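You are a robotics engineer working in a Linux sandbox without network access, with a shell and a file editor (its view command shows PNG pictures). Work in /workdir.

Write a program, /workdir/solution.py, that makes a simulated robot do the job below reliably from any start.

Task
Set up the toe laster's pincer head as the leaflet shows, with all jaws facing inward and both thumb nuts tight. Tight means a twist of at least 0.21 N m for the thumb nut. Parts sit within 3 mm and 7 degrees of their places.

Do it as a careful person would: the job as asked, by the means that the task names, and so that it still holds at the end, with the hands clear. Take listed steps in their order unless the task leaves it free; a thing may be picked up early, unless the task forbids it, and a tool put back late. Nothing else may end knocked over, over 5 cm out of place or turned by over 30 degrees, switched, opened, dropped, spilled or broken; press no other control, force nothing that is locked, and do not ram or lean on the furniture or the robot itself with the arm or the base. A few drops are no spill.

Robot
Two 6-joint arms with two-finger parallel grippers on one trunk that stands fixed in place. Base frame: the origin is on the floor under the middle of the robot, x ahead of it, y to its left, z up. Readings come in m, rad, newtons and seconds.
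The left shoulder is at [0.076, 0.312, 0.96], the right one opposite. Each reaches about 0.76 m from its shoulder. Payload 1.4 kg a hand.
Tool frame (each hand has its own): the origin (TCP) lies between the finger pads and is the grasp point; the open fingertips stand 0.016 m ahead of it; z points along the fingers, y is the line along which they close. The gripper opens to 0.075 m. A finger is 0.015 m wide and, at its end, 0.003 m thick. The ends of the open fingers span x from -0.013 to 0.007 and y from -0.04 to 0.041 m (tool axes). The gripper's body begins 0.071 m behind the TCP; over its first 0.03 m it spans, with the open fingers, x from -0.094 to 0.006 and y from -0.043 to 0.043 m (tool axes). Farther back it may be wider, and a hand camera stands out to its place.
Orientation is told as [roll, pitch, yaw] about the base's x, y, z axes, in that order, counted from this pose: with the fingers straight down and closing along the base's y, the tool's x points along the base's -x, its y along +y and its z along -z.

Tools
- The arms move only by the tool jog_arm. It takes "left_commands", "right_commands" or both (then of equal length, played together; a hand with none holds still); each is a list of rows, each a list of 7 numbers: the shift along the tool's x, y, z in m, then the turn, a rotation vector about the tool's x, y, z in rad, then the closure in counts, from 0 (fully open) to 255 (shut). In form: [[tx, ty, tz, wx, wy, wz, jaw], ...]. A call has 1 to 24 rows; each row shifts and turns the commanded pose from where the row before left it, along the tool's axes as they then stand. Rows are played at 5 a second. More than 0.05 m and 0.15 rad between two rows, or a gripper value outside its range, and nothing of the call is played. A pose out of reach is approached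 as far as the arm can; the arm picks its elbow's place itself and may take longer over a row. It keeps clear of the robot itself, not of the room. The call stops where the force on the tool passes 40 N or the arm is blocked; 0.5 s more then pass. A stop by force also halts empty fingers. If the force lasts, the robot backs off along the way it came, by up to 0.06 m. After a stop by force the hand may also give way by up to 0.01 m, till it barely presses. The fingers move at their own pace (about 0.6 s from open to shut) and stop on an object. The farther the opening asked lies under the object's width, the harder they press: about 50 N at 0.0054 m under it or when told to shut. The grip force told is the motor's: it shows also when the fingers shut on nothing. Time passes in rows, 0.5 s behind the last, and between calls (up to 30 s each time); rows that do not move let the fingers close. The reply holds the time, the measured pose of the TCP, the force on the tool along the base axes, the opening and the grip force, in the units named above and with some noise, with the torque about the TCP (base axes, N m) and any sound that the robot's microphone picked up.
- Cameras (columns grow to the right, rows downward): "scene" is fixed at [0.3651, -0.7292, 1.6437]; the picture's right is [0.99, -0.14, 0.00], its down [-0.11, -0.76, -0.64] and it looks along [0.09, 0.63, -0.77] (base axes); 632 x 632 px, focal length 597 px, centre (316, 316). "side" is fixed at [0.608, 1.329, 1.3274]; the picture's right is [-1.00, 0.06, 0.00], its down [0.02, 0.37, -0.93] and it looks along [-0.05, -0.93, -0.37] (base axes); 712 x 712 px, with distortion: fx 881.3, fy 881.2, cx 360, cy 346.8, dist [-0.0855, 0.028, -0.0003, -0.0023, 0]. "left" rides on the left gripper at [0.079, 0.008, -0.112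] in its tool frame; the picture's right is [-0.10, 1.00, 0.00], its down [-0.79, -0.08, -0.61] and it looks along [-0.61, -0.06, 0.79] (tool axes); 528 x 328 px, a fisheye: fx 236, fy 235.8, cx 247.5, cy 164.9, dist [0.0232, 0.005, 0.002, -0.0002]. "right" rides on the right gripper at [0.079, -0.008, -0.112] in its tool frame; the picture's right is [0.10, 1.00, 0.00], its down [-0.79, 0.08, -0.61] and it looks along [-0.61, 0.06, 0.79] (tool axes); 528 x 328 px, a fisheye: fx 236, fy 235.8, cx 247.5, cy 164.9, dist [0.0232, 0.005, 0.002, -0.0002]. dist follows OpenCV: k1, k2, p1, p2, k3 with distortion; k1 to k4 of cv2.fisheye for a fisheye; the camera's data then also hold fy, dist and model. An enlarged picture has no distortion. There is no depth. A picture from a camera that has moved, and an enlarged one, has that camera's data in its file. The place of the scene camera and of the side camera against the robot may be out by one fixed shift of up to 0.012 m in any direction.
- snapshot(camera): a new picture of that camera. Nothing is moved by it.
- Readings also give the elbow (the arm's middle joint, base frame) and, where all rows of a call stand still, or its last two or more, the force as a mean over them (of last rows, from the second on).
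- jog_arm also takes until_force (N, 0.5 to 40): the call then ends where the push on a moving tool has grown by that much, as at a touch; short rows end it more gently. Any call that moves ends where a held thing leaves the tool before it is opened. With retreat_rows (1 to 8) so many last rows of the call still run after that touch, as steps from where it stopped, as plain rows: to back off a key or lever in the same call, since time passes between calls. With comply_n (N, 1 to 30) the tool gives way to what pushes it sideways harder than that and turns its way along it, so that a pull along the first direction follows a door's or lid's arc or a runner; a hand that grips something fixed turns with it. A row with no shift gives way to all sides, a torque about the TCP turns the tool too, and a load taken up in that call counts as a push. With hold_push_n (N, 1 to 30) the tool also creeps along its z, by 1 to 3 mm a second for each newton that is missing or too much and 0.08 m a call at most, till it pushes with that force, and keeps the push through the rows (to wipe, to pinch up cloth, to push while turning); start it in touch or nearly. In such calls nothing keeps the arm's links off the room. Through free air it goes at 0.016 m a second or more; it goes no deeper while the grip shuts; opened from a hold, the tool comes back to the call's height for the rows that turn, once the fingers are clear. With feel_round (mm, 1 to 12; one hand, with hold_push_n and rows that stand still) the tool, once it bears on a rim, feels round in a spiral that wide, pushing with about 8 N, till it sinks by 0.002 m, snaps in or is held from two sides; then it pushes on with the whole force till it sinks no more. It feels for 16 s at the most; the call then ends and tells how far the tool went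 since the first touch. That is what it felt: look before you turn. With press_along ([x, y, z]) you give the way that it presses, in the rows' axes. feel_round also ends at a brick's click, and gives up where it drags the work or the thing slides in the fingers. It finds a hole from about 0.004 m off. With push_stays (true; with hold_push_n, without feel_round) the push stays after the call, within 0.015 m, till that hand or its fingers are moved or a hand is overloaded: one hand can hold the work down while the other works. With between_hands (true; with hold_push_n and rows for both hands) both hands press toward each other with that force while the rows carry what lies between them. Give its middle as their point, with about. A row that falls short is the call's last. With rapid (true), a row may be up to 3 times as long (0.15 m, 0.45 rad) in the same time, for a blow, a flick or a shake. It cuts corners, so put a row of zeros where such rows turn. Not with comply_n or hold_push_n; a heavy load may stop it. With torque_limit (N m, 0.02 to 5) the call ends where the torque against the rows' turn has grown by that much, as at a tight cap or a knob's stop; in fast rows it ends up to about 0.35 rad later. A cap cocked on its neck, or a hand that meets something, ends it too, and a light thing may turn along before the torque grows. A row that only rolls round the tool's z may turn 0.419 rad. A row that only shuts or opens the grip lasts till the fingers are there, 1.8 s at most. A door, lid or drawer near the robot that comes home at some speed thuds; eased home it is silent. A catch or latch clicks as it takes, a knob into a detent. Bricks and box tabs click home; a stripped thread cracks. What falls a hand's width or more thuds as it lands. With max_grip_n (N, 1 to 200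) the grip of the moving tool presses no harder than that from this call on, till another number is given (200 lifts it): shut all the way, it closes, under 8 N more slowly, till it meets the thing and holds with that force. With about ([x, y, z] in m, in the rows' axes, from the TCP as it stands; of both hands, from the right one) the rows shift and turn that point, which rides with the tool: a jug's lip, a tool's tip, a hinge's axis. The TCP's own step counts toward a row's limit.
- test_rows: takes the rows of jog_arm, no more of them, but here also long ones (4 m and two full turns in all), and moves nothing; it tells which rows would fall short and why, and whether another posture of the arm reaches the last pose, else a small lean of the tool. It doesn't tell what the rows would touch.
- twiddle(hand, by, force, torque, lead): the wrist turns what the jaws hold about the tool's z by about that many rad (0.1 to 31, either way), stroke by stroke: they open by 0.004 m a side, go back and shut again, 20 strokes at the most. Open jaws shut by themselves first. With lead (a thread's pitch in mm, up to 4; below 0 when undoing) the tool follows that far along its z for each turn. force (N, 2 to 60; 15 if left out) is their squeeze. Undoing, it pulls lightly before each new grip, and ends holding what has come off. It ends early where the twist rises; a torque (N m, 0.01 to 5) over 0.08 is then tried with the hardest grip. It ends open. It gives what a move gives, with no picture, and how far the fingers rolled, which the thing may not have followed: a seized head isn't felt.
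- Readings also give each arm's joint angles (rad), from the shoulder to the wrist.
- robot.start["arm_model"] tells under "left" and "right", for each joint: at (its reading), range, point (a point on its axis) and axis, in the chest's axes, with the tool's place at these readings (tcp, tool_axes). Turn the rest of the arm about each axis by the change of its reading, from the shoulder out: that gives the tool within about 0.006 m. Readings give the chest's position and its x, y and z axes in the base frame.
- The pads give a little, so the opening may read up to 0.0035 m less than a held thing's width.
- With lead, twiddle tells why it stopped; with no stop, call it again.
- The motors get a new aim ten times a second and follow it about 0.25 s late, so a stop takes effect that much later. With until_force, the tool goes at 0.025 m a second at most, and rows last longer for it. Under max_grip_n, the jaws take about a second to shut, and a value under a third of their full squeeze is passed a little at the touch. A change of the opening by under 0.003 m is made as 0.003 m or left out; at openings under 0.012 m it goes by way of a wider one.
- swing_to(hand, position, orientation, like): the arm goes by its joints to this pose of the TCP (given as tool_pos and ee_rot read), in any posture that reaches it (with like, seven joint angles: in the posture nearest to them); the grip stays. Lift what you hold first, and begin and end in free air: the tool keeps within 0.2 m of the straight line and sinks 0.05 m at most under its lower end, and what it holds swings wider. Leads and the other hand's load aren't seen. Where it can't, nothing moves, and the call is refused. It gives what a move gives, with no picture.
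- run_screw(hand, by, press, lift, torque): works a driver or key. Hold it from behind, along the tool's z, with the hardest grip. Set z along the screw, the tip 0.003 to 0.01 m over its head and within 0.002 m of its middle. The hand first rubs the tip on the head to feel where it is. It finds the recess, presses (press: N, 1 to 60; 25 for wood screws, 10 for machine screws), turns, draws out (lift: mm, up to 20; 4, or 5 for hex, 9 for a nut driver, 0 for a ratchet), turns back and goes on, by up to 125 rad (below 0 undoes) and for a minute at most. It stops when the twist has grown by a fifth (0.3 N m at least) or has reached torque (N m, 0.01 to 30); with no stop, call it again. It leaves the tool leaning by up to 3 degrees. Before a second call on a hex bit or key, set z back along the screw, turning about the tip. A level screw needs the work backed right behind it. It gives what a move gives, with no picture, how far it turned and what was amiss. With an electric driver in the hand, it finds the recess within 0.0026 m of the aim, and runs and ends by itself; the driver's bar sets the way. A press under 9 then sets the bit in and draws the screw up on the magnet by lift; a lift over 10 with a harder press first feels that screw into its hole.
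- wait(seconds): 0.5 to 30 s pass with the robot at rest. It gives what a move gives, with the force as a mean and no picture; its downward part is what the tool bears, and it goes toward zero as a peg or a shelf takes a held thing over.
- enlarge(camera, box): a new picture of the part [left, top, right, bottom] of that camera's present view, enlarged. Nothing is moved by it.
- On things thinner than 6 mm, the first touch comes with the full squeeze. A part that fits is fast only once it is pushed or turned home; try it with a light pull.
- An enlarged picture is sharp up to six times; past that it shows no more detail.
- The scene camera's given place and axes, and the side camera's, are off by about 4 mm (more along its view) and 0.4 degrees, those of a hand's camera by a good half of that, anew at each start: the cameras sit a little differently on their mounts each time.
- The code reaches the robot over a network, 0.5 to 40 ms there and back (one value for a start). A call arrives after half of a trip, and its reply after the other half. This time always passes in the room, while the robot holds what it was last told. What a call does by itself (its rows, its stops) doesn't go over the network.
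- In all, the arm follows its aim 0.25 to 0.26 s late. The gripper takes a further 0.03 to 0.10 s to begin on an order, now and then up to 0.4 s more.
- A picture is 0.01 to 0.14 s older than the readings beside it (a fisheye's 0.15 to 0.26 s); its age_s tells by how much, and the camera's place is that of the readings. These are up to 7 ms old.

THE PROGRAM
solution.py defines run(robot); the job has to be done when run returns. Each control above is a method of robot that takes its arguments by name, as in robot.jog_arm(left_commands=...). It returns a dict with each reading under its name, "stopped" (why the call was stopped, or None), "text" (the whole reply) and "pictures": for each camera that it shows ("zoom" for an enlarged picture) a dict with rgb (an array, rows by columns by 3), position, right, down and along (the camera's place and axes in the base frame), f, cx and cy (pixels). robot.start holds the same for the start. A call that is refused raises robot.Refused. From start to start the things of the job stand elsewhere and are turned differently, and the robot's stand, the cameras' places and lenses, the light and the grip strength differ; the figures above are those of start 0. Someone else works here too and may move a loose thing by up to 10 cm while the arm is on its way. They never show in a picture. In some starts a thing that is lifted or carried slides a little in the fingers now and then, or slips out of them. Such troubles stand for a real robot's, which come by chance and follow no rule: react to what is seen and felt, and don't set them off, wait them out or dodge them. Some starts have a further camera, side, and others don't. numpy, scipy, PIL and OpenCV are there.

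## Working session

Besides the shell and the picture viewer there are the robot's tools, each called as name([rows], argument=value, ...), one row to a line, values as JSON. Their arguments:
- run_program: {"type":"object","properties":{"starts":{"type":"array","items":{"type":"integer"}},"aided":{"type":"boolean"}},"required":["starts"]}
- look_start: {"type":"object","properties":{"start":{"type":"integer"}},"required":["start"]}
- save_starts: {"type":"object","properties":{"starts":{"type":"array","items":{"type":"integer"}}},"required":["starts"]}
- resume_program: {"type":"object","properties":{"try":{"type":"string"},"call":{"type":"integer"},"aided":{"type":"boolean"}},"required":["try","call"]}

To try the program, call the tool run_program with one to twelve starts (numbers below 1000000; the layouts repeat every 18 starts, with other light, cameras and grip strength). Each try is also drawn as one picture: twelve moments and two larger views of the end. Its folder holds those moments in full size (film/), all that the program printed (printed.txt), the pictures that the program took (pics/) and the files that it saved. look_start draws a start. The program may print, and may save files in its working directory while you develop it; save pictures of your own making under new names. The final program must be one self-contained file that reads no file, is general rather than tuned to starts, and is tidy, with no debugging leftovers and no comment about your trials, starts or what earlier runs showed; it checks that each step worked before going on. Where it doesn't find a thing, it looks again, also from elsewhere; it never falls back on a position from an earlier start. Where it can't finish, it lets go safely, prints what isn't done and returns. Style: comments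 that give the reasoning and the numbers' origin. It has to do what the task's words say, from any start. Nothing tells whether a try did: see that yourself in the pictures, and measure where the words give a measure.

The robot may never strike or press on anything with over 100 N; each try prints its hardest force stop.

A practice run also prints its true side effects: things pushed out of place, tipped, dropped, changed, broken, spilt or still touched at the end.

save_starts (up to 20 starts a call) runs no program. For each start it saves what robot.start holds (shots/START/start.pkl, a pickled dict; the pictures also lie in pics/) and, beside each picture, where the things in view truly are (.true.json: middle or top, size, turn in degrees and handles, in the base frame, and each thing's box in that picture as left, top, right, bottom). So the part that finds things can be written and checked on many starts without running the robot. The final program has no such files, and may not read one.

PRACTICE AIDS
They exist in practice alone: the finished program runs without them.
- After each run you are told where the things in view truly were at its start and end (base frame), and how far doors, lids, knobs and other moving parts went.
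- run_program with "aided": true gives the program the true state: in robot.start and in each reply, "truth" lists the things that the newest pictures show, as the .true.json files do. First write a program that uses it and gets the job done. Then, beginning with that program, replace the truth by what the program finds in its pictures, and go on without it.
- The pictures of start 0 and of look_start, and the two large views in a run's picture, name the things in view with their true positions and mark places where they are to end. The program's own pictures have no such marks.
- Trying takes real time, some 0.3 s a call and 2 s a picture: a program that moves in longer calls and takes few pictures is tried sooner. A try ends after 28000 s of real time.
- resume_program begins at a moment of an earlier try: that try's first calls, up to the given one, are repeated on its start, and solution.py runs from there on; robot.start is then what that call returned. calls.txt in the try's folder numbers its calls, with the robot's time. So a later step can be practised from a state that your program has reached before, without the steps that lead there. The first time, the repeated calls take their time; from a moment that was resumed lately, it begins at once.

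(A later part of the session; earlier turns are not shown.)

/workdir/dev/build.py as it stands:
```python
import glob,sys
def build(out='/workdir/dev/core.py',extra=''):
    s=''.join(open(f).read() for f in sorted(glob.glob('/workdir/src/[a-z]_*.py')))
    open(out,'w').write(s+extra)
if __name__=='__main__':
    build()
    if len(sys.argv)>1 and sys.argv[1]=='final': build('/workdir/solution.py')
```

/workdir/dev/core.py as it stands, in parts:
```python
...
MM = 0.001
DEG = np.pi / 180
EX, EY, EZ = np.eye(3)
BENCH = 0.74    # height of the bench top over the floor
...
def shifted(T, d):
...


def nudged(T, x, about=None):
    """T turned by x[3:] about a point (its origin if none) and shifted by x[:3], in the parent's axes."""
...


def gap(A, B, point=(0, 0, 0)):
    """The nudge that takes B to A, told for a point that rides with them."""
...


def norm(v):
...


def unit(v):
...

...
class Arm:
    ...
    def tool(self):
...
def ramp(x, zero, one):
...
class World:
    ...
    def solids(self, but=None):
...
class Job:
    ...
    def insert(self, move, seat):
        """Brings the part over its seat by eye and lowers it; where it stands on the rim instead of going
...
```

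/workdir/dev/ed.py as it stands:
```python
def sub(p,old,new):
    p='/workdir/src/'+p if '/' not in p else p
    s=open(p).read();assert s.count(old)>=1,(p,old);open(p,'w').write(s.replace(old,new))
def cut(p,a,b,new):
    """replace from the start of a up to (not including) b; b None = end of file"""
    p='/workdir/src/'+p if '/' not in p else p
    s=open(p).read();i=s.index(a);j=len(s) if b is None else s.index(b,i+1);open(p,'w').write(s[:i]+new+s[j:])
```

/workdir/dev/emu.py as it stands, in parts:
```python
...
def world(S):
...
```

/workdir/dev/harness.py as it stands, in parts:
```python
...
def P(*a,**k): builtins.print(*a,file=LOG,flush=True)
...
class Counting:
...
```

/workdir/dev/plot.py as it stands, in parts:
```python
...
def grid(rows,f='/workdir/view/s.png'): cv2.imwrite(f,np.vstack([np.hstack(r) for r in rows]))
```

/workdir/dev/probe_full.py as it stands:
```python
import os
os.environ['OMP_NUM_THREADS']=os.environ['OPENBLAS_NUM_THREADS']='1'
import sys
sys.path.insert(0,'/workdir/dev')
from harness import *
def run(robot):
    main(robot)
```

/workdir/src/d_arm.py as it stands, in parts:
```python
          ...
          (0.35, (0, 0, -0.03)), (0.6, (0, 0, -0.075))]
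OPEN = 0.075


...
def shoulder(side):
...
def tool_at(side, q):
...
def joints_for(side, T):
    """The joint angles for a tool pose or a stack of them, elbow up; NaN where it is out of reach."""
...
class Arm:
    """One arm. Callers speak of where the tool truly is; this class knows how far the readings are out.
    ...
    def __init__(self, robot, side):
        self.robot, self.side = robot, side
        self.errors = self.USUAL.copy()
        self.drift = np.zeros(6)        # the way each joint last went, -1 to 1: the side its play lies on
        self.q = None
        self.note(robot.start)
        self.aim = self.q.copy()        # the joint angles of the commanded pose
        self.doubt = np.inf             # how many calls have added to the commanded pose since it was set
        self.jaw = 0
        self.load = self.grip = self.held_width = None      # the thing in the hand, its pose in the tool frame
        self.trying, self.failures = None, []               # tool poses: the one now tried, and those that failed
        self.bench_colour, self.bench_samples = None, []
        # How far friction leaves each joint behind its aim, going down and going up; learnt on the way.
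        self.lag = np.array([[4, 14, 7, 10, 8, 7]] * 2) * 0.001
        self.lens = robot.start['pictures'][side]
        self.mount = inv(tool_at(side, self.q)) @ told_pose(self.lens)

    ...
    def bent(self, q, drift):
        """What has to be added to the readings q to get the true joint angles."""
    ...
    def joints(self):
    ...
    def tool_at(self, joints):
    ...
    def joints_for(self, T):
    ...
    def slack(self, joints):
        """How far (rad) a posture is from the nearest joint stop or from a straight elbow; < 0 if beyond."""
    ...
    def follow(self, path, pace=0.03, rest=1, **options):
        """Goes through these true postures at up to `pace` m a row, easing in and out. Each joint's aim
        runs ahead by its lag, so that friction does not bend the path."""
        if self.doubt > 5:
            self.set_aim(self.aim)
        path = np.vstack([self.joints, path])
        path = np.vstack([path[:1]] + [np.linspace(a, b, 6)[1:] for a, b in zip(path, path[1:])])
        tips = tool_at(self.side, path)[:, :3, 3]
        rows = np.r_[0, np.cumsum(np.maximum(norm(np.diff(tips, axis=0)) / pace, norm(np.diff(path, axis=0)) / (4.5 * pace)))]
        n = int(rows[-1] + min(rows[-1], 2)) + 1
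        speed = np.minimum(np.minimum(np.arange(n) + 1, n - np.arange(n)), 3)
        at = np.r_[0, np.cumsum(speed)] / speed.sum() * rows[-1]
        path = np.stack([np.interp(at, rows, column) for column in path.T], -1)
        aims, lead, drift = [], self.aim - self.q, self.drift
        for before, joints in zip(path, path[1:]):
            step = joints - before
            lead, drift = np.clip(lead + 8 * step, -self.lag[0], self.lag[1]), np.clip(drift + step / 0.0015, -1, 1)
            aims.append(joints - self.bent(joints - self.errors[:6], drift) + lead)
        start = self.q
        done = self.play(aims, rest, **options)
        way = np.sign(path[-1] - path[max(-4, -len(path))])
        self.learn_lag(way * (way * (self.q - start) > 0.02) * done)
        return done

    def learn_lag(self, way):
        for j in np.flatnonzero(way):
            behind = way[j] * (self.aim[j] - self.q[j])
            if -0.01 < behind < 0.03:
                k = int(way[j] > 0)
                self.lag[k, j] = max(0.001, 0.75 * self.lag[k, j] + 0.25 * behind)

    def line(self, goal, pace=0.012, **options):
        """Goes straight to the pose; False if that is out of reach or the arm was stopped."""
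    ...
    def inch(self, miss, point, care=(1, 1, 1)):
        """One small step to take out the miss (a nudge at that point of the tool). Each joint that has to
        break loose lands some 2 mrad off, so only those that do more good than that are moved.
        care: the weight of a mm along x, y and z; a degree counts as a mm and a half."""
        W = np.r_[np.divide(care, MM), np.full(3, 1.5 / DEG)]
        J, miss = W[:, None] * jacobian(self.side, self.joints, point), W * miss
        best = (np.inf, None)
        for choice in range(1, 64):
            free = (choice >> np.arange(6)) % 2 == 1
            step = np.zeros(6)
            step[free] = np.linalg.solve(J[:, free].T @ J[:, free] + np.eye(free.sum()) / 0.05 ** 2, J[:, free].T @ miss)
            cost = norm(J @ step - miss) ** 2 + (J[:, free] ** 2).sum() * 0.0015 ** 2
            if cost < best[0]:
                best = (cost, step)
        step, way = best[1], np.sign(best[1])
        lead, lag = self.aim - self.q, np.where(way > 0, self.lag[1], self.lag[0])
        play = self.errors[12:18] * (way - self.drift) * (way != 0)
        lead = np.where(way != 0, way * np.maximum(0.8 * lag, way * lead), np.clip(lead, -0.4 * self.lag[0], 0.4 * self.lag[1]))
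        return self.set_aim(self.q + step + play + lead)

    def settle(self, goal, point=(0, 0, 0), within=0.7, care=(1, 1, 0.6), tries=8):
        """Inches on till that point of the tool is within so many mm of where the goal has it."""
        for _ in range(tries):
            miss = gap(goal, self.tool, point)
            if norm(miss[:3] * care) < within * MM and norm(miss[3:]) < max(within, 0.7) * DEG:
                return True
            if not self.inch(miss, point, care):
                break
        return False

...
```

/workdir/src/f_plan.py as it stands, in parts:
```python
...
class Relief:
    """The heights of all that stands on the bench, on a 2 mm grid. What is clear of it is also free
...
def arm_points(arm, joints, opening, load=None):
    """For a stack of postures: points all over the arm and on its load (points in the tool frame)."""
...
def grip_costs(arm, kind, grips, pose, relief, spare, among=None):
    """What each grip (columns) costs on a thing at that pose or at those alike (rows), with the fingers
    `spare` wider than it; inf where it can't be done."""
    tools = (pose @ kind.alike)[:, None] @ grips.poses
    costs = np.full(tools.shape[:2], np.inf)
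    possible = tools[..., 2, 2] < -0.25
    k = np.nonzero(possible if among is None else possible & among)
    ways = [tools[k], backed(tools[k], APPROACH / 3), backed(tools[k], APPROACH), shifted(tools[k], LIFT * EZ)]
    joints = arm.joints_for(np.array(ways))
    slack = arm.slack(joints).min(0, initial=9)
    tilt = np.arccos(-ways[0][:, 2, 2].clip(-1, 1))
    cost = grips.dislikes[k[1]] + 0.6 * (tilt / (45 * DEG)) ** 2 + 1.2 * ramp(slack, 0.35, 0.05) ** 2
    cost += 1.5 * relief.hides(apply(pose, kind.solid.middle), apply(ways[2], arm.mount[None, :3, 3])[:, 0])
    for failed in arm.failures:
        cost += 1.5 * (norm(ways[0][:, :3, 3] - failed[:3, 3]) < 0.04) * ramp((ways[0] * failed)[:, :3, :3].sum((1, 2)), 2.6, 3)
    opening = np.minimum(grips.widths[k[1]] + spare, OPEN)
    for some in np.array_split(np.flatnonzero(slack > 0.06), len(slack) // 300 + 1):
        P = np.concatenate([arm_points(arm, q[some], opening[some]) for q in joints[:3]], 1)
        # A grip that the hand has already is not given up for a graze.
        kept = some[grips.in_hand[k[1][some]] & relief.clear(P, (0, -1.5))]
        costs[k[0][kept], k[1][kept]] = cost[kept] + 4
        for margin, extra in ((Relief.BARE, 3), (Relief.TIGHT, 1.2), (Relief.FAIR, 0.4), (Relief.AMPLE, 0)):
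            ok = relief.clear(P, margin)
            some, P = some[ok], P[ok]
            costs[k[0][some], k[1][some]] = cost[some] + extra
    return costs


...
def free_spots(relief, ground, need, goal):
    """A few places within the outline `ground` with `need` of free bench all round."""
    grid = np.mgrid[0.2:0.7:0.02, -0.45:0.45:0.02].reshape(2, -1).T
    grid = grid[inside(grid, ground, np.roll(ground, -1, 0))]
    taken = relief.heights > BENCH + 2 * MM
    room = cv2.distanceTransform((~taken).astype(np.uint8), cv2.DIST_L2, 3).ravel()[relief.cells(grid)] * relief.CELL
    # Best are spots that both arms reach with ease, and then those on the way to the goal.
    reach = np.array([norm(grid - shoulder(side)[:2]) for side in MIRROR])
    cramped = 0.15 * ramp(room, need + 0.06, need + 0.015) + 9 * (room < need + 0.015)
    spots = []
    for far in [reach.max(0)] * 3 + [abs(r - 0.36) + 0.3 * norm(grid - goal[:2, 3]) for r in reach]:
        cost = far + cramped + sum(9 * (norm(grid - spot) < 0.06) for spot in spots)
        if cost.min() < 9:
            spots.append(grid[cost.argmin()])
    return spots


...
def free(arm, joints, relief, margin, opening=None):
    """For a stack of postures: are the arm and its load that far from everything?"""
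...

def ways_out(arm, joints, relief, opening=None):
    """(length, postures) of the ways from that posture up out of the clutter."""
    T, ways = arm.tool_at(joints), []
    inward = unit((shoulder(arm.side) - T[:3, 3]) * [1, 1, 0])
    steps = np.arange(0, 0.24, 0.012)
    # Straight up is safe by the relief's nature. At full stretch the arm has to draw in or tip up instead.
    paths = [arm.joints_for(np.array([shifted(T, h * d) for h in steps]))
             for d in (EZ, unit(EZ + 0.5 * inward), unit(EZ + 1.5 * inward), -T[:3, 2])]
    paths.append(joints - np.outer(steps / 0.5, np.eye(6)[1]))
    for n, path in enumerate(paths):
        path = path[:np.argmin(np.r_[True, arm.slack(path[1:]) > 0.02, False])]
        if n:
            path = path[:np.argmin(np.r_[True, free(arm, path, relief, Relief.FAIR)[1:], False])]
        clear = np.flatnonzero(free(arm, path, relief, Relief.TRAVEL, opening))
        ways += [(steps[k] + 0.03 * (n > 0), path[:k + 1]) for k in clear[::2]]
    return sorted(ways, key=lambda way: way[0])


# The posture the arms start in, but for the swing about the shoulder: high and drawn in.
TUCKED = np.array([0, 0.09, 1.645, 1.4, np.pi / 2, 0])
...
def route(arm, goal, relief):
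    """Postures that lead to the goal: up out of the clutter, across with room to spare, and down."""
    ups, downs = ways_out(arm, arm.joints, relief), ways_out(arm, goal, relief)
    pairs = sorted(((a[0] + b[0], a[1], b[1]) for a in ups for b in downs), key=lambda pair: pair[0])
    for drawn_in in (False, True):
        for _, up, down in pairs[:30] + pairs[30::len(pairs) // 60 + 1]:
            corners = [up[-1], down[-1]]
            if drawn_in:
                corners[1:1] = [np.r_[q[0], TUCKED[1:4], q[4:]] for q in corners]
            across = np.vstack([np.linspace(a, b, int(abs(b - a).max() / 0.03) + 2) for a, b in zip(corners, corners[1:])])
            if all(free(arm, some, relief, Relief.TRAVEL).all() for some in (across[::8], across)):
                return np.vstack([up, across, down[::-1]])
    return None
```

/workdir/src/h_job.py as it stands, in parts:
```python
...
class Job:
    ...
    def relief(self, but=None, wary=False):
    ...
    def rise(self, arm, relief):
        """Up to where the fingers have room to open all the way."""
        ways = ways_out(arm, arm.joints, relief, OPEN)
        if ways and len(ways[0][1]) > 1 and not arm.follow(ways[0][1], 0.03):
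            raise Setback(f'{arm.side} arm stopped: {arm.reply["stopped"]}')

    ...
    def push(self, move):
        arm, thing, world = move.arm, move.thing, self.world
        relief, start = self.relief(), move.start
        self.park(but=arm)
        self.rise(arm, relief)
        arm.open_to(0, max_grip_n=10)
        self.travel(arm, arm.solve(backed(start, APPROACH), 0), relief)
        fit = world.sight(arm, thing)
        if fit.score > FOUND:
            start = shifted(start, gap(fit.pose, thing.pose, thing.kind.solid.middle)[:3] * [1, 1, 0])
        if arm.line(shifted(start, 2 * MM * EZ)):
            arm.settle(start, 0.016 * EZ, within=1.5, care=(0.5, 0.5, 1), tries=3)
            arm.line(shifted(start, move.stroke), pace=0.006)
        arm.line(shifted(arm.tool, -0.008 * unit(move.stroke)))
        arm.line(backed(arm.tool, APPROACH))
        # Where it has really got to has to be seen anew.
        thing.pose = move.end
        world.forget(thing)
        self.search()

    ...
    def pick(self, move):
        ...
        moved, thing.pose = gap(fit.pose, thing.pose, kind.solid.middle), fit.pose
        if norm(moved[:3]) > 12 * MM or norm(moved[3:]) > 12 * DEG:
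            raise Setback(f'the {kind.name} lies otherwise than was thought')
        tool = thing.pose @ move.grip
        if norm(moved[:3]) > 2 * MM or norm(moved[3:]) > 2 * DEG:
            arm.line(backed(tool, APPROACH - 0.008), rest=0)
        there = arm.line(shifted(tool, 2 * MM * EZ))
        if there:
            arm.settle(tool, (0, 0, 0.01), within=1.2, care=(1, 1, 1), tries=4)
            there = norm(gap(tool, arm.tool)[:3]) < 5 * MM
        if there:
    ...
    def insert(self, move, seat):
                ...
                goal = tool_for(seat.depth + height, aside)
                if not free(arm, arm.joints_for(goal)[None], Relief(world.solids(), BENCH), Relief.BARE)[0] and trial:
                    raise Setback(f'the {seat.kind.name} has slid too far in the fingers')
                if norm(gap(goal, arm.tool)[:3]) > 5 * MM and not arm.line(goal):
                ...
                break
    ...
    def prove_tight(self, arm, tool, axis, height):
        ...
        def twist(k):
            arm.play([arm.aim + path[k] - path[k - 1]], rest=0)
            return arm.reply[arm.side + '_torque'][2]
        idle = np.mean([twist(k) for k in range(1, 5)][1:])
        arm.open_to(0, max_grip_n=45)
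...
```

```bash
cd /workdir/dev && cat > e1.py <<'EOF'
from ed import *
sub('d_arm.py',"""        lead, lag = self.aim - self.q, np.where(way > 0, self.lag[1], self.lag[0])
""","""        lead, lag = self.lead(), np.where(way > 0, self.lag[1], self.lag[0])
""")
sub('d_arm.py',"""        aims, lead, drift = [], self.aim - self.q, self.drift
""","""        aims, lead, drift = [], self.lead(), self.drift
""")
sub('d_arm.py',"""    def learn_lag(self, way):
        for j in np.flatnonzero(way):
            behind = way[j] * (self.aim[j] - self.q[j])
""","""    def lead(self):
        \"\"\"How far the motors' aims are ahead of the joints. The robot meets a pose only to some 0.6 mm, anew
        for each command; the straighter the elbow, the more that is in angle. An elbow that is farther
        from its aim than friction explains is mostly that, and not to be made up for.\"\"\"
        lead, scatter = self.aim - self.q, 0.6 * MM / (0.13 * np.sin(max(self.q[2] - 0.24, 0.1)))
        beyond = lead[2] - np.clip(lead[2], -self.lag[0, 2], self.lag[1, 2])
        return lead - STRETCH * beyond * scatter ** 2 / (scatter ** 2 + 0.004 ** 2)

    def learn_lag(self, way):
        lead = self.lead()
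        for j in np.flatnonzero(way):
            behind = way[j] * lead[j]
""")
sub('d_arm.py',"OPEN = 0.075\n","STRETCH = np.array([0, -0.5, 1, -0.5, 0, 0])    # the joints' shares in drawing the wrist toward the shoulder\nOPEN = 0.075\n")
sub('d_arm.py',"[[4, 14, 7, 10, 8, 7]] * 2","[[4, 17, 5, 8, 9, 7], [4, 11, 5, 8, 9, 7]]")
sub('d_arm.py',"np.clip(lead, -0.4 * self.lag[0], 0.4 * self.lag[1]))","np.clip(lead, -0.3 * self.lag[0], 0.3 * self.lag[1]))")
EOF
python3 e1.py && python3 build.py; cat > ../solution.py <<'EOF'
import os,sys
os.environ['OMP_NUM_THREADS']=os.environ['OPENBLAS_NUM_THREADS']='1'
sys.path.insert(0,'/workdir/dev')
from harness import *
import harness,pickle
def run(robot):
    harness.LOG=open('o.txt','w');arm=Arm(Counting(robot),'right');D=[];rng=np.random.default_rng(3);pt=np.array([0,0,.045])
    o=arm.set_aim
    def rec(aim):
        a=dict(aim0=arm.aim.copy(),q0=arm.q.copy(),aim=aim.copy(),lag=arm.lag.copy());r=o(aim);a['q']=arm.q.copy();D.append(a);return r
    arm.set_aim=rec
    for pi,q in enumerate(([-0.6,.85,0.98,1.10,1.58,-0.49],[-0.6,.6,1.2,1.0,1.0,0.4],[-.5,.85,.7,1.0,1.9,1.0])):
        q=np.array(q);arm.follow(np.array([q]),0.04);T0=arm.tool_at(q+arm.bent(q,0));care=np.array([1,1,.4])
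        for k in range(14):
            goal=nudged(T0,np.r_[rng.uniform(-.006,.006,3),rng.uniform(-.02,.02,3)])
            arm.line(shifted(goal,[0,0,.03]));arm.line(goal);out=[]
            for n in range(9):
                miss=gap(goal,arm.tool,pt);out.append('%.1f/%.1f'%(norm(miss[:2])/MM,miss[2]/MM))
                if norm(miss[:3]*care)<.7*MM and norm(miss[3:])<.7*DEG: break
                arm.inch(miss,pt,care)
            harness.P('%.2f'%arm.q[2],*out)
        harness.P(arm.lag*1000)
    pickle.dump(D,open('D.pkl','wb'))
EOF
```

```text
(no output)
```

run_program(starts=[6], aided=true)

```text
start 6: the program ran to its end; ended at 229 s after 177 calls; force stops 0; side effects: none; picture: runs/038_start6/film.png
truly, at the start (base frame, m): toe pincer middle [0.431, -0.367, 0.777], turned -175.0 degrees; corner pincer middle [0.62, 0.032, 0.777], turned -117.0 degrees; corner pincer middle [0.521, -0.361, 0.777], turned -93.0 degrees; side pincer middle [0.342, 0.239, 0.783], turned -75.0 degrees; side pincer middle [0.33, -0.369, 0.783], turned -93.0 degrees; side pincer middle [0.365, 0.15, 0.783], turned -75.0 degrees; side pincer middle [0.377, 0.106, 0.783], turned -75.0 degrees; insole pad middle [0.469, 0.011, 0.75], turned 88.0 degrees; last guide middle [0.429, -0.617, 0.759], turned -88.0 degrees; wiper plate middle [0.6, 0.178, 0.745], turned -173.0 degrees; wiper plate middle [0.522, -0.498, 0.745], turned 88.0 degrees; thumb nut middle [0.687, -0.097, 0.748], turned -123.0 degrees; thumb nut middle [0.341, -0.141, 0.748], turned -38.0 degrees; pincer holder middle [0.332, -0.425, 0.75], turned -93.0 degrees; pincer holder middle [0.364, 0.174, 0.75], turned -75.0 degrees
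truly, at the end (base frame, m): toe pincer middle [0.431, -0.367, 0.777], turned -175.0 degrees; corner pincer middle [0.62, 0.032, 0.777], turned -117.0 degrees; corner pincer middle [0.521, -0.361, 0.777], turned -93.0 degrees; side pincer middle [0.342, 0.239, 0.783], turned -75.0 degrees; side pincer middle [0.33, -0.369, 0.783], turned -93.0 degrees; side pincer middle [0.365, 0.15, 0.783], turned -75.0 degrees; side pincer middle [0.377, 0.106, 0.783], turned -75.0 degrees; insole pad middle [0.469, 0.011, 0.75], turned 88.0 degrees; last guide middle [0.429, -0.617, 0.759], turned -88.0 degrees; wiper plate middle [0.6, 0.178, 0.745], turned -173.0 degrees; wiper plate middle [0.522, -0.498, 0.745], turned 88.0 degrees; thumb nut middle [0.687, -0.097, 0.748], turned -123.0 degrees; thumb nut middle [0.341, -0.141, 0.748], turned -38.0 degrees; pincer holder middle [0.332, -0.425, 0.75], turned -93.0 degrees; pincer holder middle [0.364, 0.174, 0.75], turned -75.0 degrees
```

```bash
cd /workdir/runs; cat 038_start6/o.txt
```

```text
1.01 0.7/0.6 1.6/0.5 1.4/0.8 0.4/1.7 0.4/-0.6
0.98 1.0/0.2 0.5/1.3 1.0/0.5 0.9/0.6 0.9/0.4 1.2/0.5 0.4/0.5
0.98 1.9/5.2 1.6/3.2 0.1/0.3
0.95 0.8/0.3 4.6/1.9 0.5/-0.0
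0.96 1.2/-3.6 0.2/-1.5
0.96 0.8/3.7 1.6/2.9 0.9/-0.6 0.4/0.6
0.99 1.0/-0.6 1.4/2.2 1.7/1.8 0.6/0.4
0.94 0.7/-2.3 0.5/-1.2
0.95 1.9/1.3 0.9/0.3 1.3/0.7 0.2/0.3
0.93 1.1/3.1 0.8/2.3 1.3/2.3 1.9/-2.0 0.5/-0.1
0.97 1.5/-1.7 0.6/-0.6
0.87 0.9/-1.1 0.5/0.9
1.03 1.1/-0.5 2.0/-0.3 1.1/-0.4 2.1/-0.3 0.4/-0.2
1.06 0.7/0.4
[[ 4.127 16.877  4.355  6.35   9.943  7.967]
 [ 4.01  12.619  1.126  7.094 10.122  8.105]]
1.19 0.9/-1.4 0.3/-0.3
1.17 0.6/4.9 0.4/2.3 0.7/0.0
1.19 0.8/-2.7 0.5/1.7 0.9/1.0 0.1/1.1
1.20 1.0/-4.4 1.4/-0.5 1.4/-0.7 0.3/-0.1
1.19 1.6/-2.6 0.2/-0.6
1.15 0.3/-1.3
1.16 0.1/-0.9
1.20 1.1/-2.9 1.4/-0.3 0.2/-0.3
1.18 0.6/-0.6
1.25 0.6/-1.2 0.3/0.1
1.20 0.6/2.2 0.4/1.2
1.21 0.8/-1.7 0.5/-0.9
1.16 0.3/0.9
1.27 1.3/-4.2 0.6/-0.1
[[ 3.129 18.468  5.851  8.816  9.234  8.52 ]
 [ 3.781 11.971  5.53   7.668  9.529  8.482]]
0.76 0.9/0.0 2.2/2.7 0.6/0.4
0.63 1.0/-1.2 1.0/-0.6 2.1/-5.1 1.6/3.5 0.7/0.3
0.64 1.3/2.4 1.2/-9.0 1.1/4.2 0.2/2.0 0.4/2.0 0.5/0.3
0.71 1.5/0.1 2.1/2.1 1.3/1.4 1.6/1.3 1.0/1.3 1.5/-2.8 0.6/-0.9
0.60 1.2/-0.4 1.0/3.6 0.7/1.3 0.3/-6.6 0.1/1.4
0.72 1.4/1.4 0.6/1.0
0.69 1.3/-2.6 0.8/4.3 0.5/0.4
0.76 1.1/0.4 1.2/0.1 0.8/2.8 0.2/-1.0
0.62 0.7/-0.6 0.4/3.1 0.2/0.7
0.69 0.8/-0.7 1.0/-0.3 0.4/-0.8
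0.74 0.7/-4.5 1.2/1.6 0.8/-1.0 0.3/-2.0 0.5/0.9
0.75 0.7/2.5 0.9/-3.1 0.8/0.8 0.8/0.2 1.5/3.7 1.8/0.1 2.1/-4.4 0.4/3.1 0.4/2.1
0.56 0.3/-3.1 0.9/2.1 1.0/1.8 1.2/3.5 0.1/0.4
0.68 0.4/0.3
[[ 3.129 18.231  3.23  11.306 10.375  8.185]
 [ 4.255  9.405  5.628  9.187 11.296  8.987]]
```

```bash
cd /workdir/dev && cat > e1.py <<'EOF'
from ed import *
cut('f_plan.py','def ways_out(','# The posture the arms start in','''def ways_out(arm, joints, relief, opening=None, must=False):
    """(cost, postures) of the ways from that posture up out of the clutter. must: the arm is there already,
    so that even a way that grazes something is better than none."""
    T, ways = arm.tool_at(joints), []
    inward = unit((shoulder(arm.side) - T[:3, 3]) * [1, 1, 0])
    steps = np.arange(0, 0.24, 0.012)
    # Straight up is safe by the relief's nature. At full stretch the arm has to draw in or tip up instead.
    paths = [arm.joints_for(np.array([shifted(T, h * d) for h in steps]))
             for d in (EZ, unit(EZ + 0.5 * inward), unit(EZ + 1.5 * inward), -T[:3, 2])]
    paths.append(joints - np.outer(steps / 0.5, np.eye(6)[1]))
    for n, path in enumerate(paths):
        path[0] = joints
        path = path[:np.argmin(np.r_[True, arm.slack(path[1:]) > min(0.02, arm.slack(joints) - 0.01), False])]
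        near, grazes = ((n > 0) * np.r_[0, np.cumsum(~free(arm, path, relief, margin)[1:])] for margin in (Relief.FAIR, Relief.BARE))
        clear = np.flatnonzero(free(arm, path, relief, Relief.TRAVEL, opening) & (must | (grazes == 0)))
        ways += [(steps[k] + 0.03 * (n > 0) + 0.1 * near[k] + grazes[k], path[:k + 1]) for k in clear[::2]]
    return sorted(ways, key=lambda way: way[0])


''')
sub('f_plan.py','ways_out(arm, arm.joints, relief), ways_out','ways_out(arm, arm.joints, relief, must=True), ways_out')
sub('h_job.py','ways_out(arm, arm.joints, relief, OPEN)','ways_out(arm, arm.joints, relief, OPEN, must=True)')
sub('h_job.py','''f'{arm.side} arm stopped: {arm.reply["stopped"]}\'''','''f'the {arm.side} arm was held up\'''')
sub('f_plan.py',"0.6 * (tilt / (45 * DEG)) ** 2 + 1.2 * ramp(slack, 0.35, 0.05) ** 2\n","0.6 * (tilt / (45 * DEG)) ** 2\n    # Near its stops the arm has no room for corrections, and with a straight elbow it is least exact.\n    cost += 1.2 * np.maximum(ramp(slack, 0.35, 0.05), ramp(joints[0, :, 2], 1.1, 0.47)) ** 2\n")
sub('f_plan.py',"    cramped = 0.15 * ramp(room, need + 0.06, need + 0.015) + 9 * (room < need + 0.015)\n",
"    cramped = 0.15 * ramp(room, need + 0.06, need + 0.015) + 9 * (room < need + 0.015) + 0.1 * ramp(grid[:, 0], 0.29, 0.2)\n")
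sub('h_job.py',"""                if not free(arm, arm.joints_for(goal)[None], Relief(world.solids(), BENCH), Relief.BARE)[0] and trial:
""","""                if trial and not self.relief().clear(arm_points(arm, arm.joints_for(goal)[None], arm.width), (0, -1.5))[0]:
""")
sub('d_arm.py',"care=(1, 1, 0.6), tries=8","care=(1, 1, 0.4), tries=8")
sub('h_job.py',"within=1.2, care=(1, 1, 1), tries=4","within=1.2, care=(1, 1, 1), tries=8")
sub('h_job.py',"within=1.5, care=(0.5, 0.5, 1), tries=3)","within=1.2, care=(0.5, 0.5, 1), tries=6)")
EOF
python3 e1.py && python3 build.py && cp probe_full.py ../solution.py
```

```text
(no output)
```

run_program(starts=[13,7], aided=true)

```text
start 13: the program ran to its end; ended at 1751 s after 1139 calls; force stops 0; side effects: none; picture: runs/039_start13/film.png
truly, at the start (base frame, m): toe pincer middle [0.598, -0.357, 0.749], turned 158.0 degrees; corner pincer middle [0.241, 0.312, 0.777], turned 106.0 degrees; corner pincer middle [0.217, -0.132, 0.777], turned 172.0 degrees; side pincer middle [0.258, 0.205, 0.783], turned -110.0 degrees; side pincer middle [0.272, -0.279, 0.783], turned -76.0 degrees; side pincer middle [0.225, 0.119, 0.783], turned -110.0 degrees; side pincer middle [0.209, 0.076, 0.783], turned -110.0 degrees; insole pad middle [0.422, 0.131, 0.75], turned -67.0 degrees; last guide middle [0.539, -0.208, 0.759], turned 25.0 degrees; wiper plate middle [0.538, 0.289, 0.745], turned 50.0 degrees; wiper plate middle [0.507, -0.39, 0.745], turned 119.0 degrees; thumb nut middle [0.245, -0.053, 0.748], turned -55.0 degrees; thumb nut middle [0.417, -0.209, 0.748], turned 11.0 degrees; pincer holder middle [0.238, 0.139, 0.75], turned -110.0 degrees; pincer holder middle [0.29, -0.331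, 0.75], turned -76.0 degrees
truly, at the end (base frame, m): toe pincer middle [0.448, -0.05, 0.789], turned -90.0 degrees; corner pincer middle [0.432, -0.085, 0.789], turned -137.0 degrees; corner pincer middle [0.432, -0.016, 0.789], turned -43.0 degrees; side pincer middle [0.354, -0.104, 0.789], turned 170.0 degrees; side pincer middle [0.396, 0.003, 0.789], turned -13.0 degrees; side pincer middle [0.395, -0.103, 0.789], turned -167.0 degrees; side pincer middle [0.355, 0.004, 0.789], turned 10.0 degrees; insole pad middle [0.385, -0.05, 0.8], turned -90.0 degrees; last guide middle [0.29, -0.05, 0.799], turned -90.0 degrees; wiper plate middle [0.415, 0.021, 0.833], turned -90.0 degrees; wiper plate middle [0.415, -0.12, 0.833], turned 90.0 degrees; thumb nut middle [0.347, 0.062, 0.846], turned 95.0 degrees; thumb nut middle [0.347, -0.162, 0.846], turned -160.0 degrees; pincer holder middle [0.288, -0.331, 0.75], turned -75.0 degrees

start 7: the program ran to its end; ended at 1522 s after 924 calls; force stops 0; side effects: none; picture: runs/039_start7/film.png
truly, at the start (base frame, m): toe pincer middle [0.604, -0.353, 0.777], turned 80.0 degrees; corner pincer middle [0.477, 0.107, 0.777], turned -45.0 degrees; corner pincer middle [0.299, -0.454, 0.76], turned 166.0 degrees; side pincer middle [0.306, 0.201, 0.783], turned -92.0 degrees; side pincer middle [0.288, -0.298, 0.783], turned -74.0 degrees; side pincer middle [0.303, 0.109, 0.783], turned -92.0 degrees; side pincer middle [0.301, 0.063, 0.783], turned -92.0 degrees; insole pad middle [0.584, 0.1, 0.75], turned -2.0 degrees; last guide middle [0.636, -0.21, 0.759], turned 67.0 degrees; wiper plate middle [0.383, 0.399, 0.745], turned 100.0 degrees; wiper plate middle [0.542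, -0.443, 0.745], turned 84.0 degrees; thumb nut middle [0.283, -0.075, 0.748], turned -60.0 degrees; thumb nut middle [0.628, -0.116, 0.748], turned -86.0 degrees; pincer holder middle [0.308, 0.132, 0.75], turned -92.0 degrees; pincer holder middle [0.307, -0.35, 0.75], turned -74.0 degrees
truly, at the end (base frame, m): toe pincer middle [0.498, -0.1, 0.789], turned -90.0 degrees; corner pincer middle [0.482, -0.066, 0.789], turned -43.0 degrees; corner pincer middle [0.482, -0.135, 0.789], turned -137.0 degrees; side pincer middle [0.404, -0.153, 0.789], turned 169.0 degrees; side pincer middle [0.445, -0.047, 0.789], turned -13.0 degrees; side pincer middle [0.404, -0.046, 0.789], turned 11.0 degrees; side pincer middle [0.445, -0.153, 0.789], turned -167.0 degrees; insole pad middle [0.435, -0.1, 0.8], turned -90.0 degrees; last guide middle [0.34, -0.1, 0.799], turned -90.0 degrees; wiper plate middle [0.465, -0.029, 0.833], turned -90.0 degrees; wiper plate middle [0.466, -0.17, 0.833], turned 90.0 degrees; thumb nut middle [0.397, 0.012, 0.846], turned 97.0 degrees; thumb nut middle [0.397, -0.212, 0.846], turned -164.0 degrees; pincer holder middle [0.307, -0.35, 0.75], turned -74.0 degrees
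```

```bash
cd /workdir/runs; cat > /workdir/dev/brief.sh <<'EOF'
#!/bin/bash
# setbacks and outcome of runs
for d in "$@"; do echo "== $d"; grep -E 'Setback|STOP|SHORT|SOUND|PUSH|SHED|NO WAY|Not done|set up|END|Traceback|Error|prove|^FILL' /workdir/runs/$d/o.txt | cut -c1-130 | awk '/^FILL/{f=$0;next}{if(f){print f;f=""};print}'; done
EOF
chmod +x /workdir/dev/brief.sh; /workdir/dev/brief.sh 039_start13 039_start7
```

```text
== 039_start13
FILL toe pincer #84 t142 r191
  NO WAY toe pincer #115 t210 r285
  SHED #115 t210 r285
Setback: the toe pincer was held in a way that leads nowhere.
FILL thumb nut #651 t875 r1158
      STOP#764 jog_arm stopped in row 24 (left hand): the torque grew by the amount asked; the commanded pose is now the measured 
   prove False #793 t1187 r1490
   prove False #832 t1256 r1576
   prove True #859 t1294 r1629
FILL thumb nut #862 t1297 r1633
      STOP#912 jog_arm stopped in row 24 (right hand): the torque grew by the amount asked; the commanded pose is now the measured
   prove False #941 t1418 r1791
   prove False #1018 t1603 r1989
   prove False #1053 t1649 r2049
      STOP#1057 jog_arm stopped in row 16 (right hand): the torque grew by the amount asked; the commanded pose is now the measure
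   prove False #1086 t1685 r2097
   prove False #1119 t1728 r2146
      STOP#1122 jog_arm stopped in row 3 (right hand): the torque grew by the amount asked; the commanded pose is now the measured
   prove True #1134 t1741 r2161
The head is set up and both thumb nuts are tight.
END #1139 t1751
== 039_start7
FILL thumb nut #543 t723 r982
   prove False #714 t1085 r1356
   prove False #747 t1128 r1414
      STOP#749 jog_arm stopped in row 3 (left hand): the torque grew by the amount asked; the commanded pose is now the measured o
   prove True #763 t1143 r1437
FILL thumb nut #766 t1146 r1441
      STOP#899 jog_arm stopped in row 8 (right hand): the torque grew by the amount asked; the commanded pose is now the measured 
   prove True #919 t1513 r1860
The head is set up and both thumb nuts are tight.
END #924 t1522
```

View /workdir/runs/039_start7/film.png

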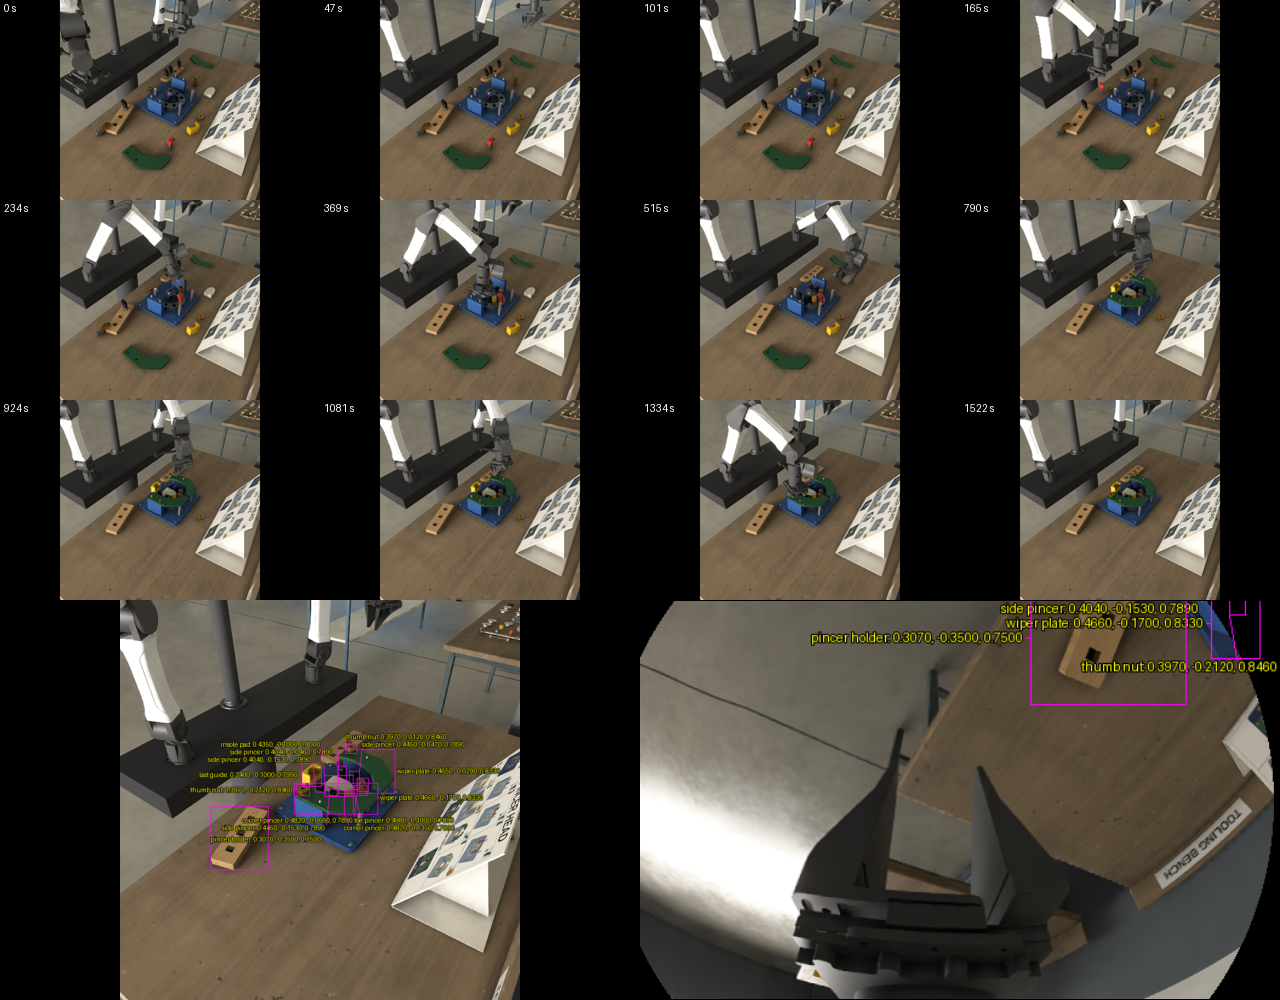

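```bash
cd /workdir/runs; for d in 039_start13 039_start7; do echo == $d; awk '/^FILL thumb/{p=1} p' $d/o.txt | grep -E 'tz|prove|STOP|FILL|inspect|sink|way' | awk '/tz/{if($3==1)printf "%s ",$2; else printf "[%s n%s %s] ",$2,$3,$4;next}{print "\n" substr($0,1,110)}' | grep -v '^$'; done
```

```text
== 039_start13
FILL thumb nut #651 t875 r1158
  way thumb nut right [421 -310 740]y25 cost 0.8 tilt 10>10 w30 seat #651 t875 r1161
  way thumb nut right held cost 0.1 tilt 11>11 w30 seat #660 t890 r1175
      sink 1.8 [0.7 -0.1 -1.8 -0.1 0.3 0.0] F [-0 0 5]
[0.03 n11 w29.0] 
   inspect thumb nut v144 s0.69 m0.75 f0.88 n175 [-0.1 -0.0 6.1 0.2 0.1 0.0] #686 t914 r1208
[0.04 n22 w29.2] [0.04 n22 w28.3] [0.03 n22 w29.0] [0.03 n22 w28.3] [0.03 n22 w29.0] [0.05 n22 w28.3] [0.01 n22 w29.2] [0.01 n22 w28.3] [0.02 n22 w29.2] 
      STOP#764 jog_arm stopped in row 24 (left hand): the torque grew by the amount asked; the commanded pose 
[-0.05 n22 w28.3] 0.01 0.01 0.01 0.03 0.03 0.03 0.01 0.04 0.09 0.02 0.05 0.05 0.02 0.05 0.05 0.06 0.06 0.07 0.05 0.03 0.07 0.05 
   prove False #793 t1187 r1490
[0.02 n22 w28.1] [0.03 n22 w29.2] 0.01 0.00 0.01 0.00 0.05 0.07 0.05 0.04 0.04 0.09 0.05 0.05 0.04 0.05 0.07 0.02 0.06 0.04 0.04 0.08 0.04 0.02 
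   prove False #832 t1256 r1576
[-0.02 n22 w28.1] 0.00 0.01 0.03 0.02 0.02 0.08 0.11 0.12 0.16 0.22 0.24 0.30 0.19 0.13 0.06 0.09 0.07 0.31 0.41 
   prove True #859 t1294 r1629
   inspect thumb nut v146 s0.75 m0.82 f0.89 n170 [-0.0 0.2 0.6 -0.3 -0.1 0.0] #862 t1297 r1633
FILL thumb nut #862 t1297 r1633
  way thumb nut right [419 -215 740]y-95 cost 0.7 tilt 10>10 w30 seat #862 t1297 r1635
  way thumb nut right held cost 0.0 tilt 9>9 w30 seat #873 t1316 r1655
      sink 1.7 [-0.5 -0.3 -1.7 -0.3 -0.2 0.1] F [-1 -1 2]
[0.03 n36 w28.1] 
   inspect thumb nut v155 s0.76 m0.82 f0.85 n179 [-0.1 -0.2 4.5 0.1 0.1 0.1] #896 t1347 r1708
[0.02 n22 w29.2] 
      STOP#912 jog_arm stopped in row 24 (right hand): the torque grew by the amount asked; the commanded pose
[-0.04 n22 w28.3] 0.00 -0.01 0.02 0.02 0.08 0.02 0.02 0.04 0.05 0.03 0.03 0.03 0.03 0.02 0.08 0.07 0.04 0.06 0.07 0.03 0.04 0.05 
   prove False #941 t1418 r1791
[0.02 n22 w28.4] [0.06 n22 w29.2] [0.06 n22 w28.1] [0.01 n22 w29.0] [-0.01 n22 w28.6] [0.06 n22 w28.8] [0.00 n22 w29.2] 0.00 0.01 -0.03 0.02 0.04 0.06 0.07 0.01 0.06 0.03 0.03 0.03 0.06 0.04 0.10 0.06 0.06 0.02 0.06 0.08 0.08 0.02 
   prove False #1018 t1603 r1989
[0.03 n22 w28.3] -0.02 0.02 0.00 0.00 0.03 0.07 0.05 0.05 0.07 -0.01 0.08 0.06 0.06 -0.01 0.05 0.06 0.05 0.04 0.03 0.02 0.03 0.03 
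   prove False #1053 t1649 r2049
      STOP#1057 jog_arm stopped in row 16 (right hand): the torque grew by the amount asked; the commanded pos
[-0.03 n22 w29.2] 0.02 0.02 0.01 0.02 -0.02 0.05 0.06 0.03 0.05 0.06 0.08 0.07 0.09 0.02 0.05 0.01 0.04 0.04 0.03 0.05 0.06 0.02 
   prove False #1086 t1685 r2097
[-0.03 n22 w28.3] 0.00 0.02 -0.01 -0.01 0.03 0.03 0.02 0.05 0.02 0.08 0.03 0.08 0.05 0.05 0.05 0.01 0.03 0.06 0.03 0.05 0.05 0.10 
   prove False #1119 t1728 r2146
      STOP#1122 jog_arm stopped in row 3 (right hand): the torque grew by the amount asked; the commanded pose
[-0.03 n22 w29.0] 0.00 -0.01 0.03 -0.01 0.28 0.27 0.37 
   prove True #1134 t1741 r2161
   inspect thumb nut v157 s0.71 m0.78 f0.91 n169 [-0.3 -0.1 -0.6 0.5 -0.2 -0.1] #1137 t1744 r2164
== 039_start7
FILL thumb nut #543 t723 r982
  way thumb nut right [281 -77 740]y133 cost 2.2 tilt 0>0 w30 seat #543 t723 r985
  way thumb nut right held cost 0.3 tilt 1>0 w30 seat #552 t740 r1001
      sink 3.1 [-1.5 -1.2 -3.1 -0.0 0.5 -0.0] F [0 0 3]
      sink 2.3 [0.3 -0.3 -2.3 0.1 0.2 0.2] F [1 -0 4]
[0.06 n5 w28.8] 
   inspect thumb nut v132 s0.73 m0.79 f0.87 n177 [-0.1 -0.0 6.7 -0.2 -0.0 0.0] #596 t775 r1058
[0.07 n22 w29.1] [0.02 n22 w28.3] [0.04 n22 w28.8] [0.06 n22 w28.6] [0.04 n22 w28.8] [0.08 n22 w28.8] [0.00 n22 w28.3] [0.03 n22 w29.1] [0.03 n22 w28.0] [0.05 n22 w29.1] [0.03 n22 w28.3] [0.01 n22 w28.8] 0.02 0.05 0.03 0.01 0.02 0.03 0.06 0.06 0.05 0.03 0.03 0.03 0.05 0.03 0.02 0.06 0.02 0.09 0.06 0.07 0.06 0.04 
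   prove False #714 t1085 r1356
[0.08 n22 w28.6] 0.04 -0.01 -0.02 0.01 0.06 -0.01 0.00 0.04 0.05 0.02 0.03 0.03 0.04 0.05 0.05 0.05 0.03 0.03 0.04 0.04 0.06 0.05 
   prove False #747 t1128 r1414
      STOP#749 jog_arm stopped in row 3 (left hand): the torque grew by the amount asked; the commanded pose i
[-0.04 n22 w28.0] 0.00 0.04 0.03 0.03 0.13 0.12 0.30 0.28 0.43 
   prove True #763 t1143 r1437
   inspect thumb nut v134 s0.80 m0.87 f0.93 n169 [-0.1 0.1 -0.3 0.1 -0.3 -0.0] #766 t1146 r1441
FILL thumb nut #766 t1146 r1441
  way thumb nut right [624 -117 740]y53 cost 3.5 tilt 30>30 w30 seat #766 t1146 r1442
  way thumb nut right held cost 0.4 tilt 30>30 w30 seat #783 t1170 r1464
      sink 2.5 [0.3 0.2 -2.5 0.2 -0.3 0.1] F [-5 -1 9]
[0.01 n23 w28.0] 
   inspect thumb nut v143 s0.77 m0.84 f0.84 n182 [-0.1 0.0 7.0 0.3 0.1 0.0] #805 t1193 r1502
[0.05 n22 w28.6] [0.05 n22 w28.3] [0.06 n22 w29.1] [0.02 n22 w28.0] [0.03 n22 w29.1] [0.04 n22 w28.0] [0.04 n22 w28.8] [0.06 n22 w28.6] [0.06 n22 w28.8] [0.02 n22 w28.6] [0.01 n22 w28.3] [0.08 n22 w29.1] 
      STOP#899 jog_arm stopped in row 8 (right hand): the torque grew by the amount asked; the commanded pose 
[-0.08 n22 w28.0] 0.03 0.00 0.05 0.02 0.13 0.23 0.15 0.09 -0.02 0.11 0.22 0.24 0.34 0.40 
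   prove True #919 t1513 r1860
   inspect thumb nut v145 s0.76 m0.83 f0.91 n169 [-0.1 -0.1 0.0 0.4 -0.4 0.0] #922 t1515 r1863
```

```bash
cd /workdir/dev && cat > e1.py <<'EOF'
from ed import *
sub('h_job.py',"""            return arm.reply[arm.side + '_torque'][2]
""","""            return (arm.reply[arm.side + '_torque'] + np.cross(arm.tool[:3, 3] - axis, arm.reply[arm.side + '_force']))[2]
""")
EOF
python3 e1.py && python3 build.py && cp probe_full.py ../solution.py; df -h /workdir | tail -1; du -sh /workdir/runs/039_start7
```

```text
/dev/vda        252G  4.0G   78G   5% /
84M	/workdir/runs/039_start7
```

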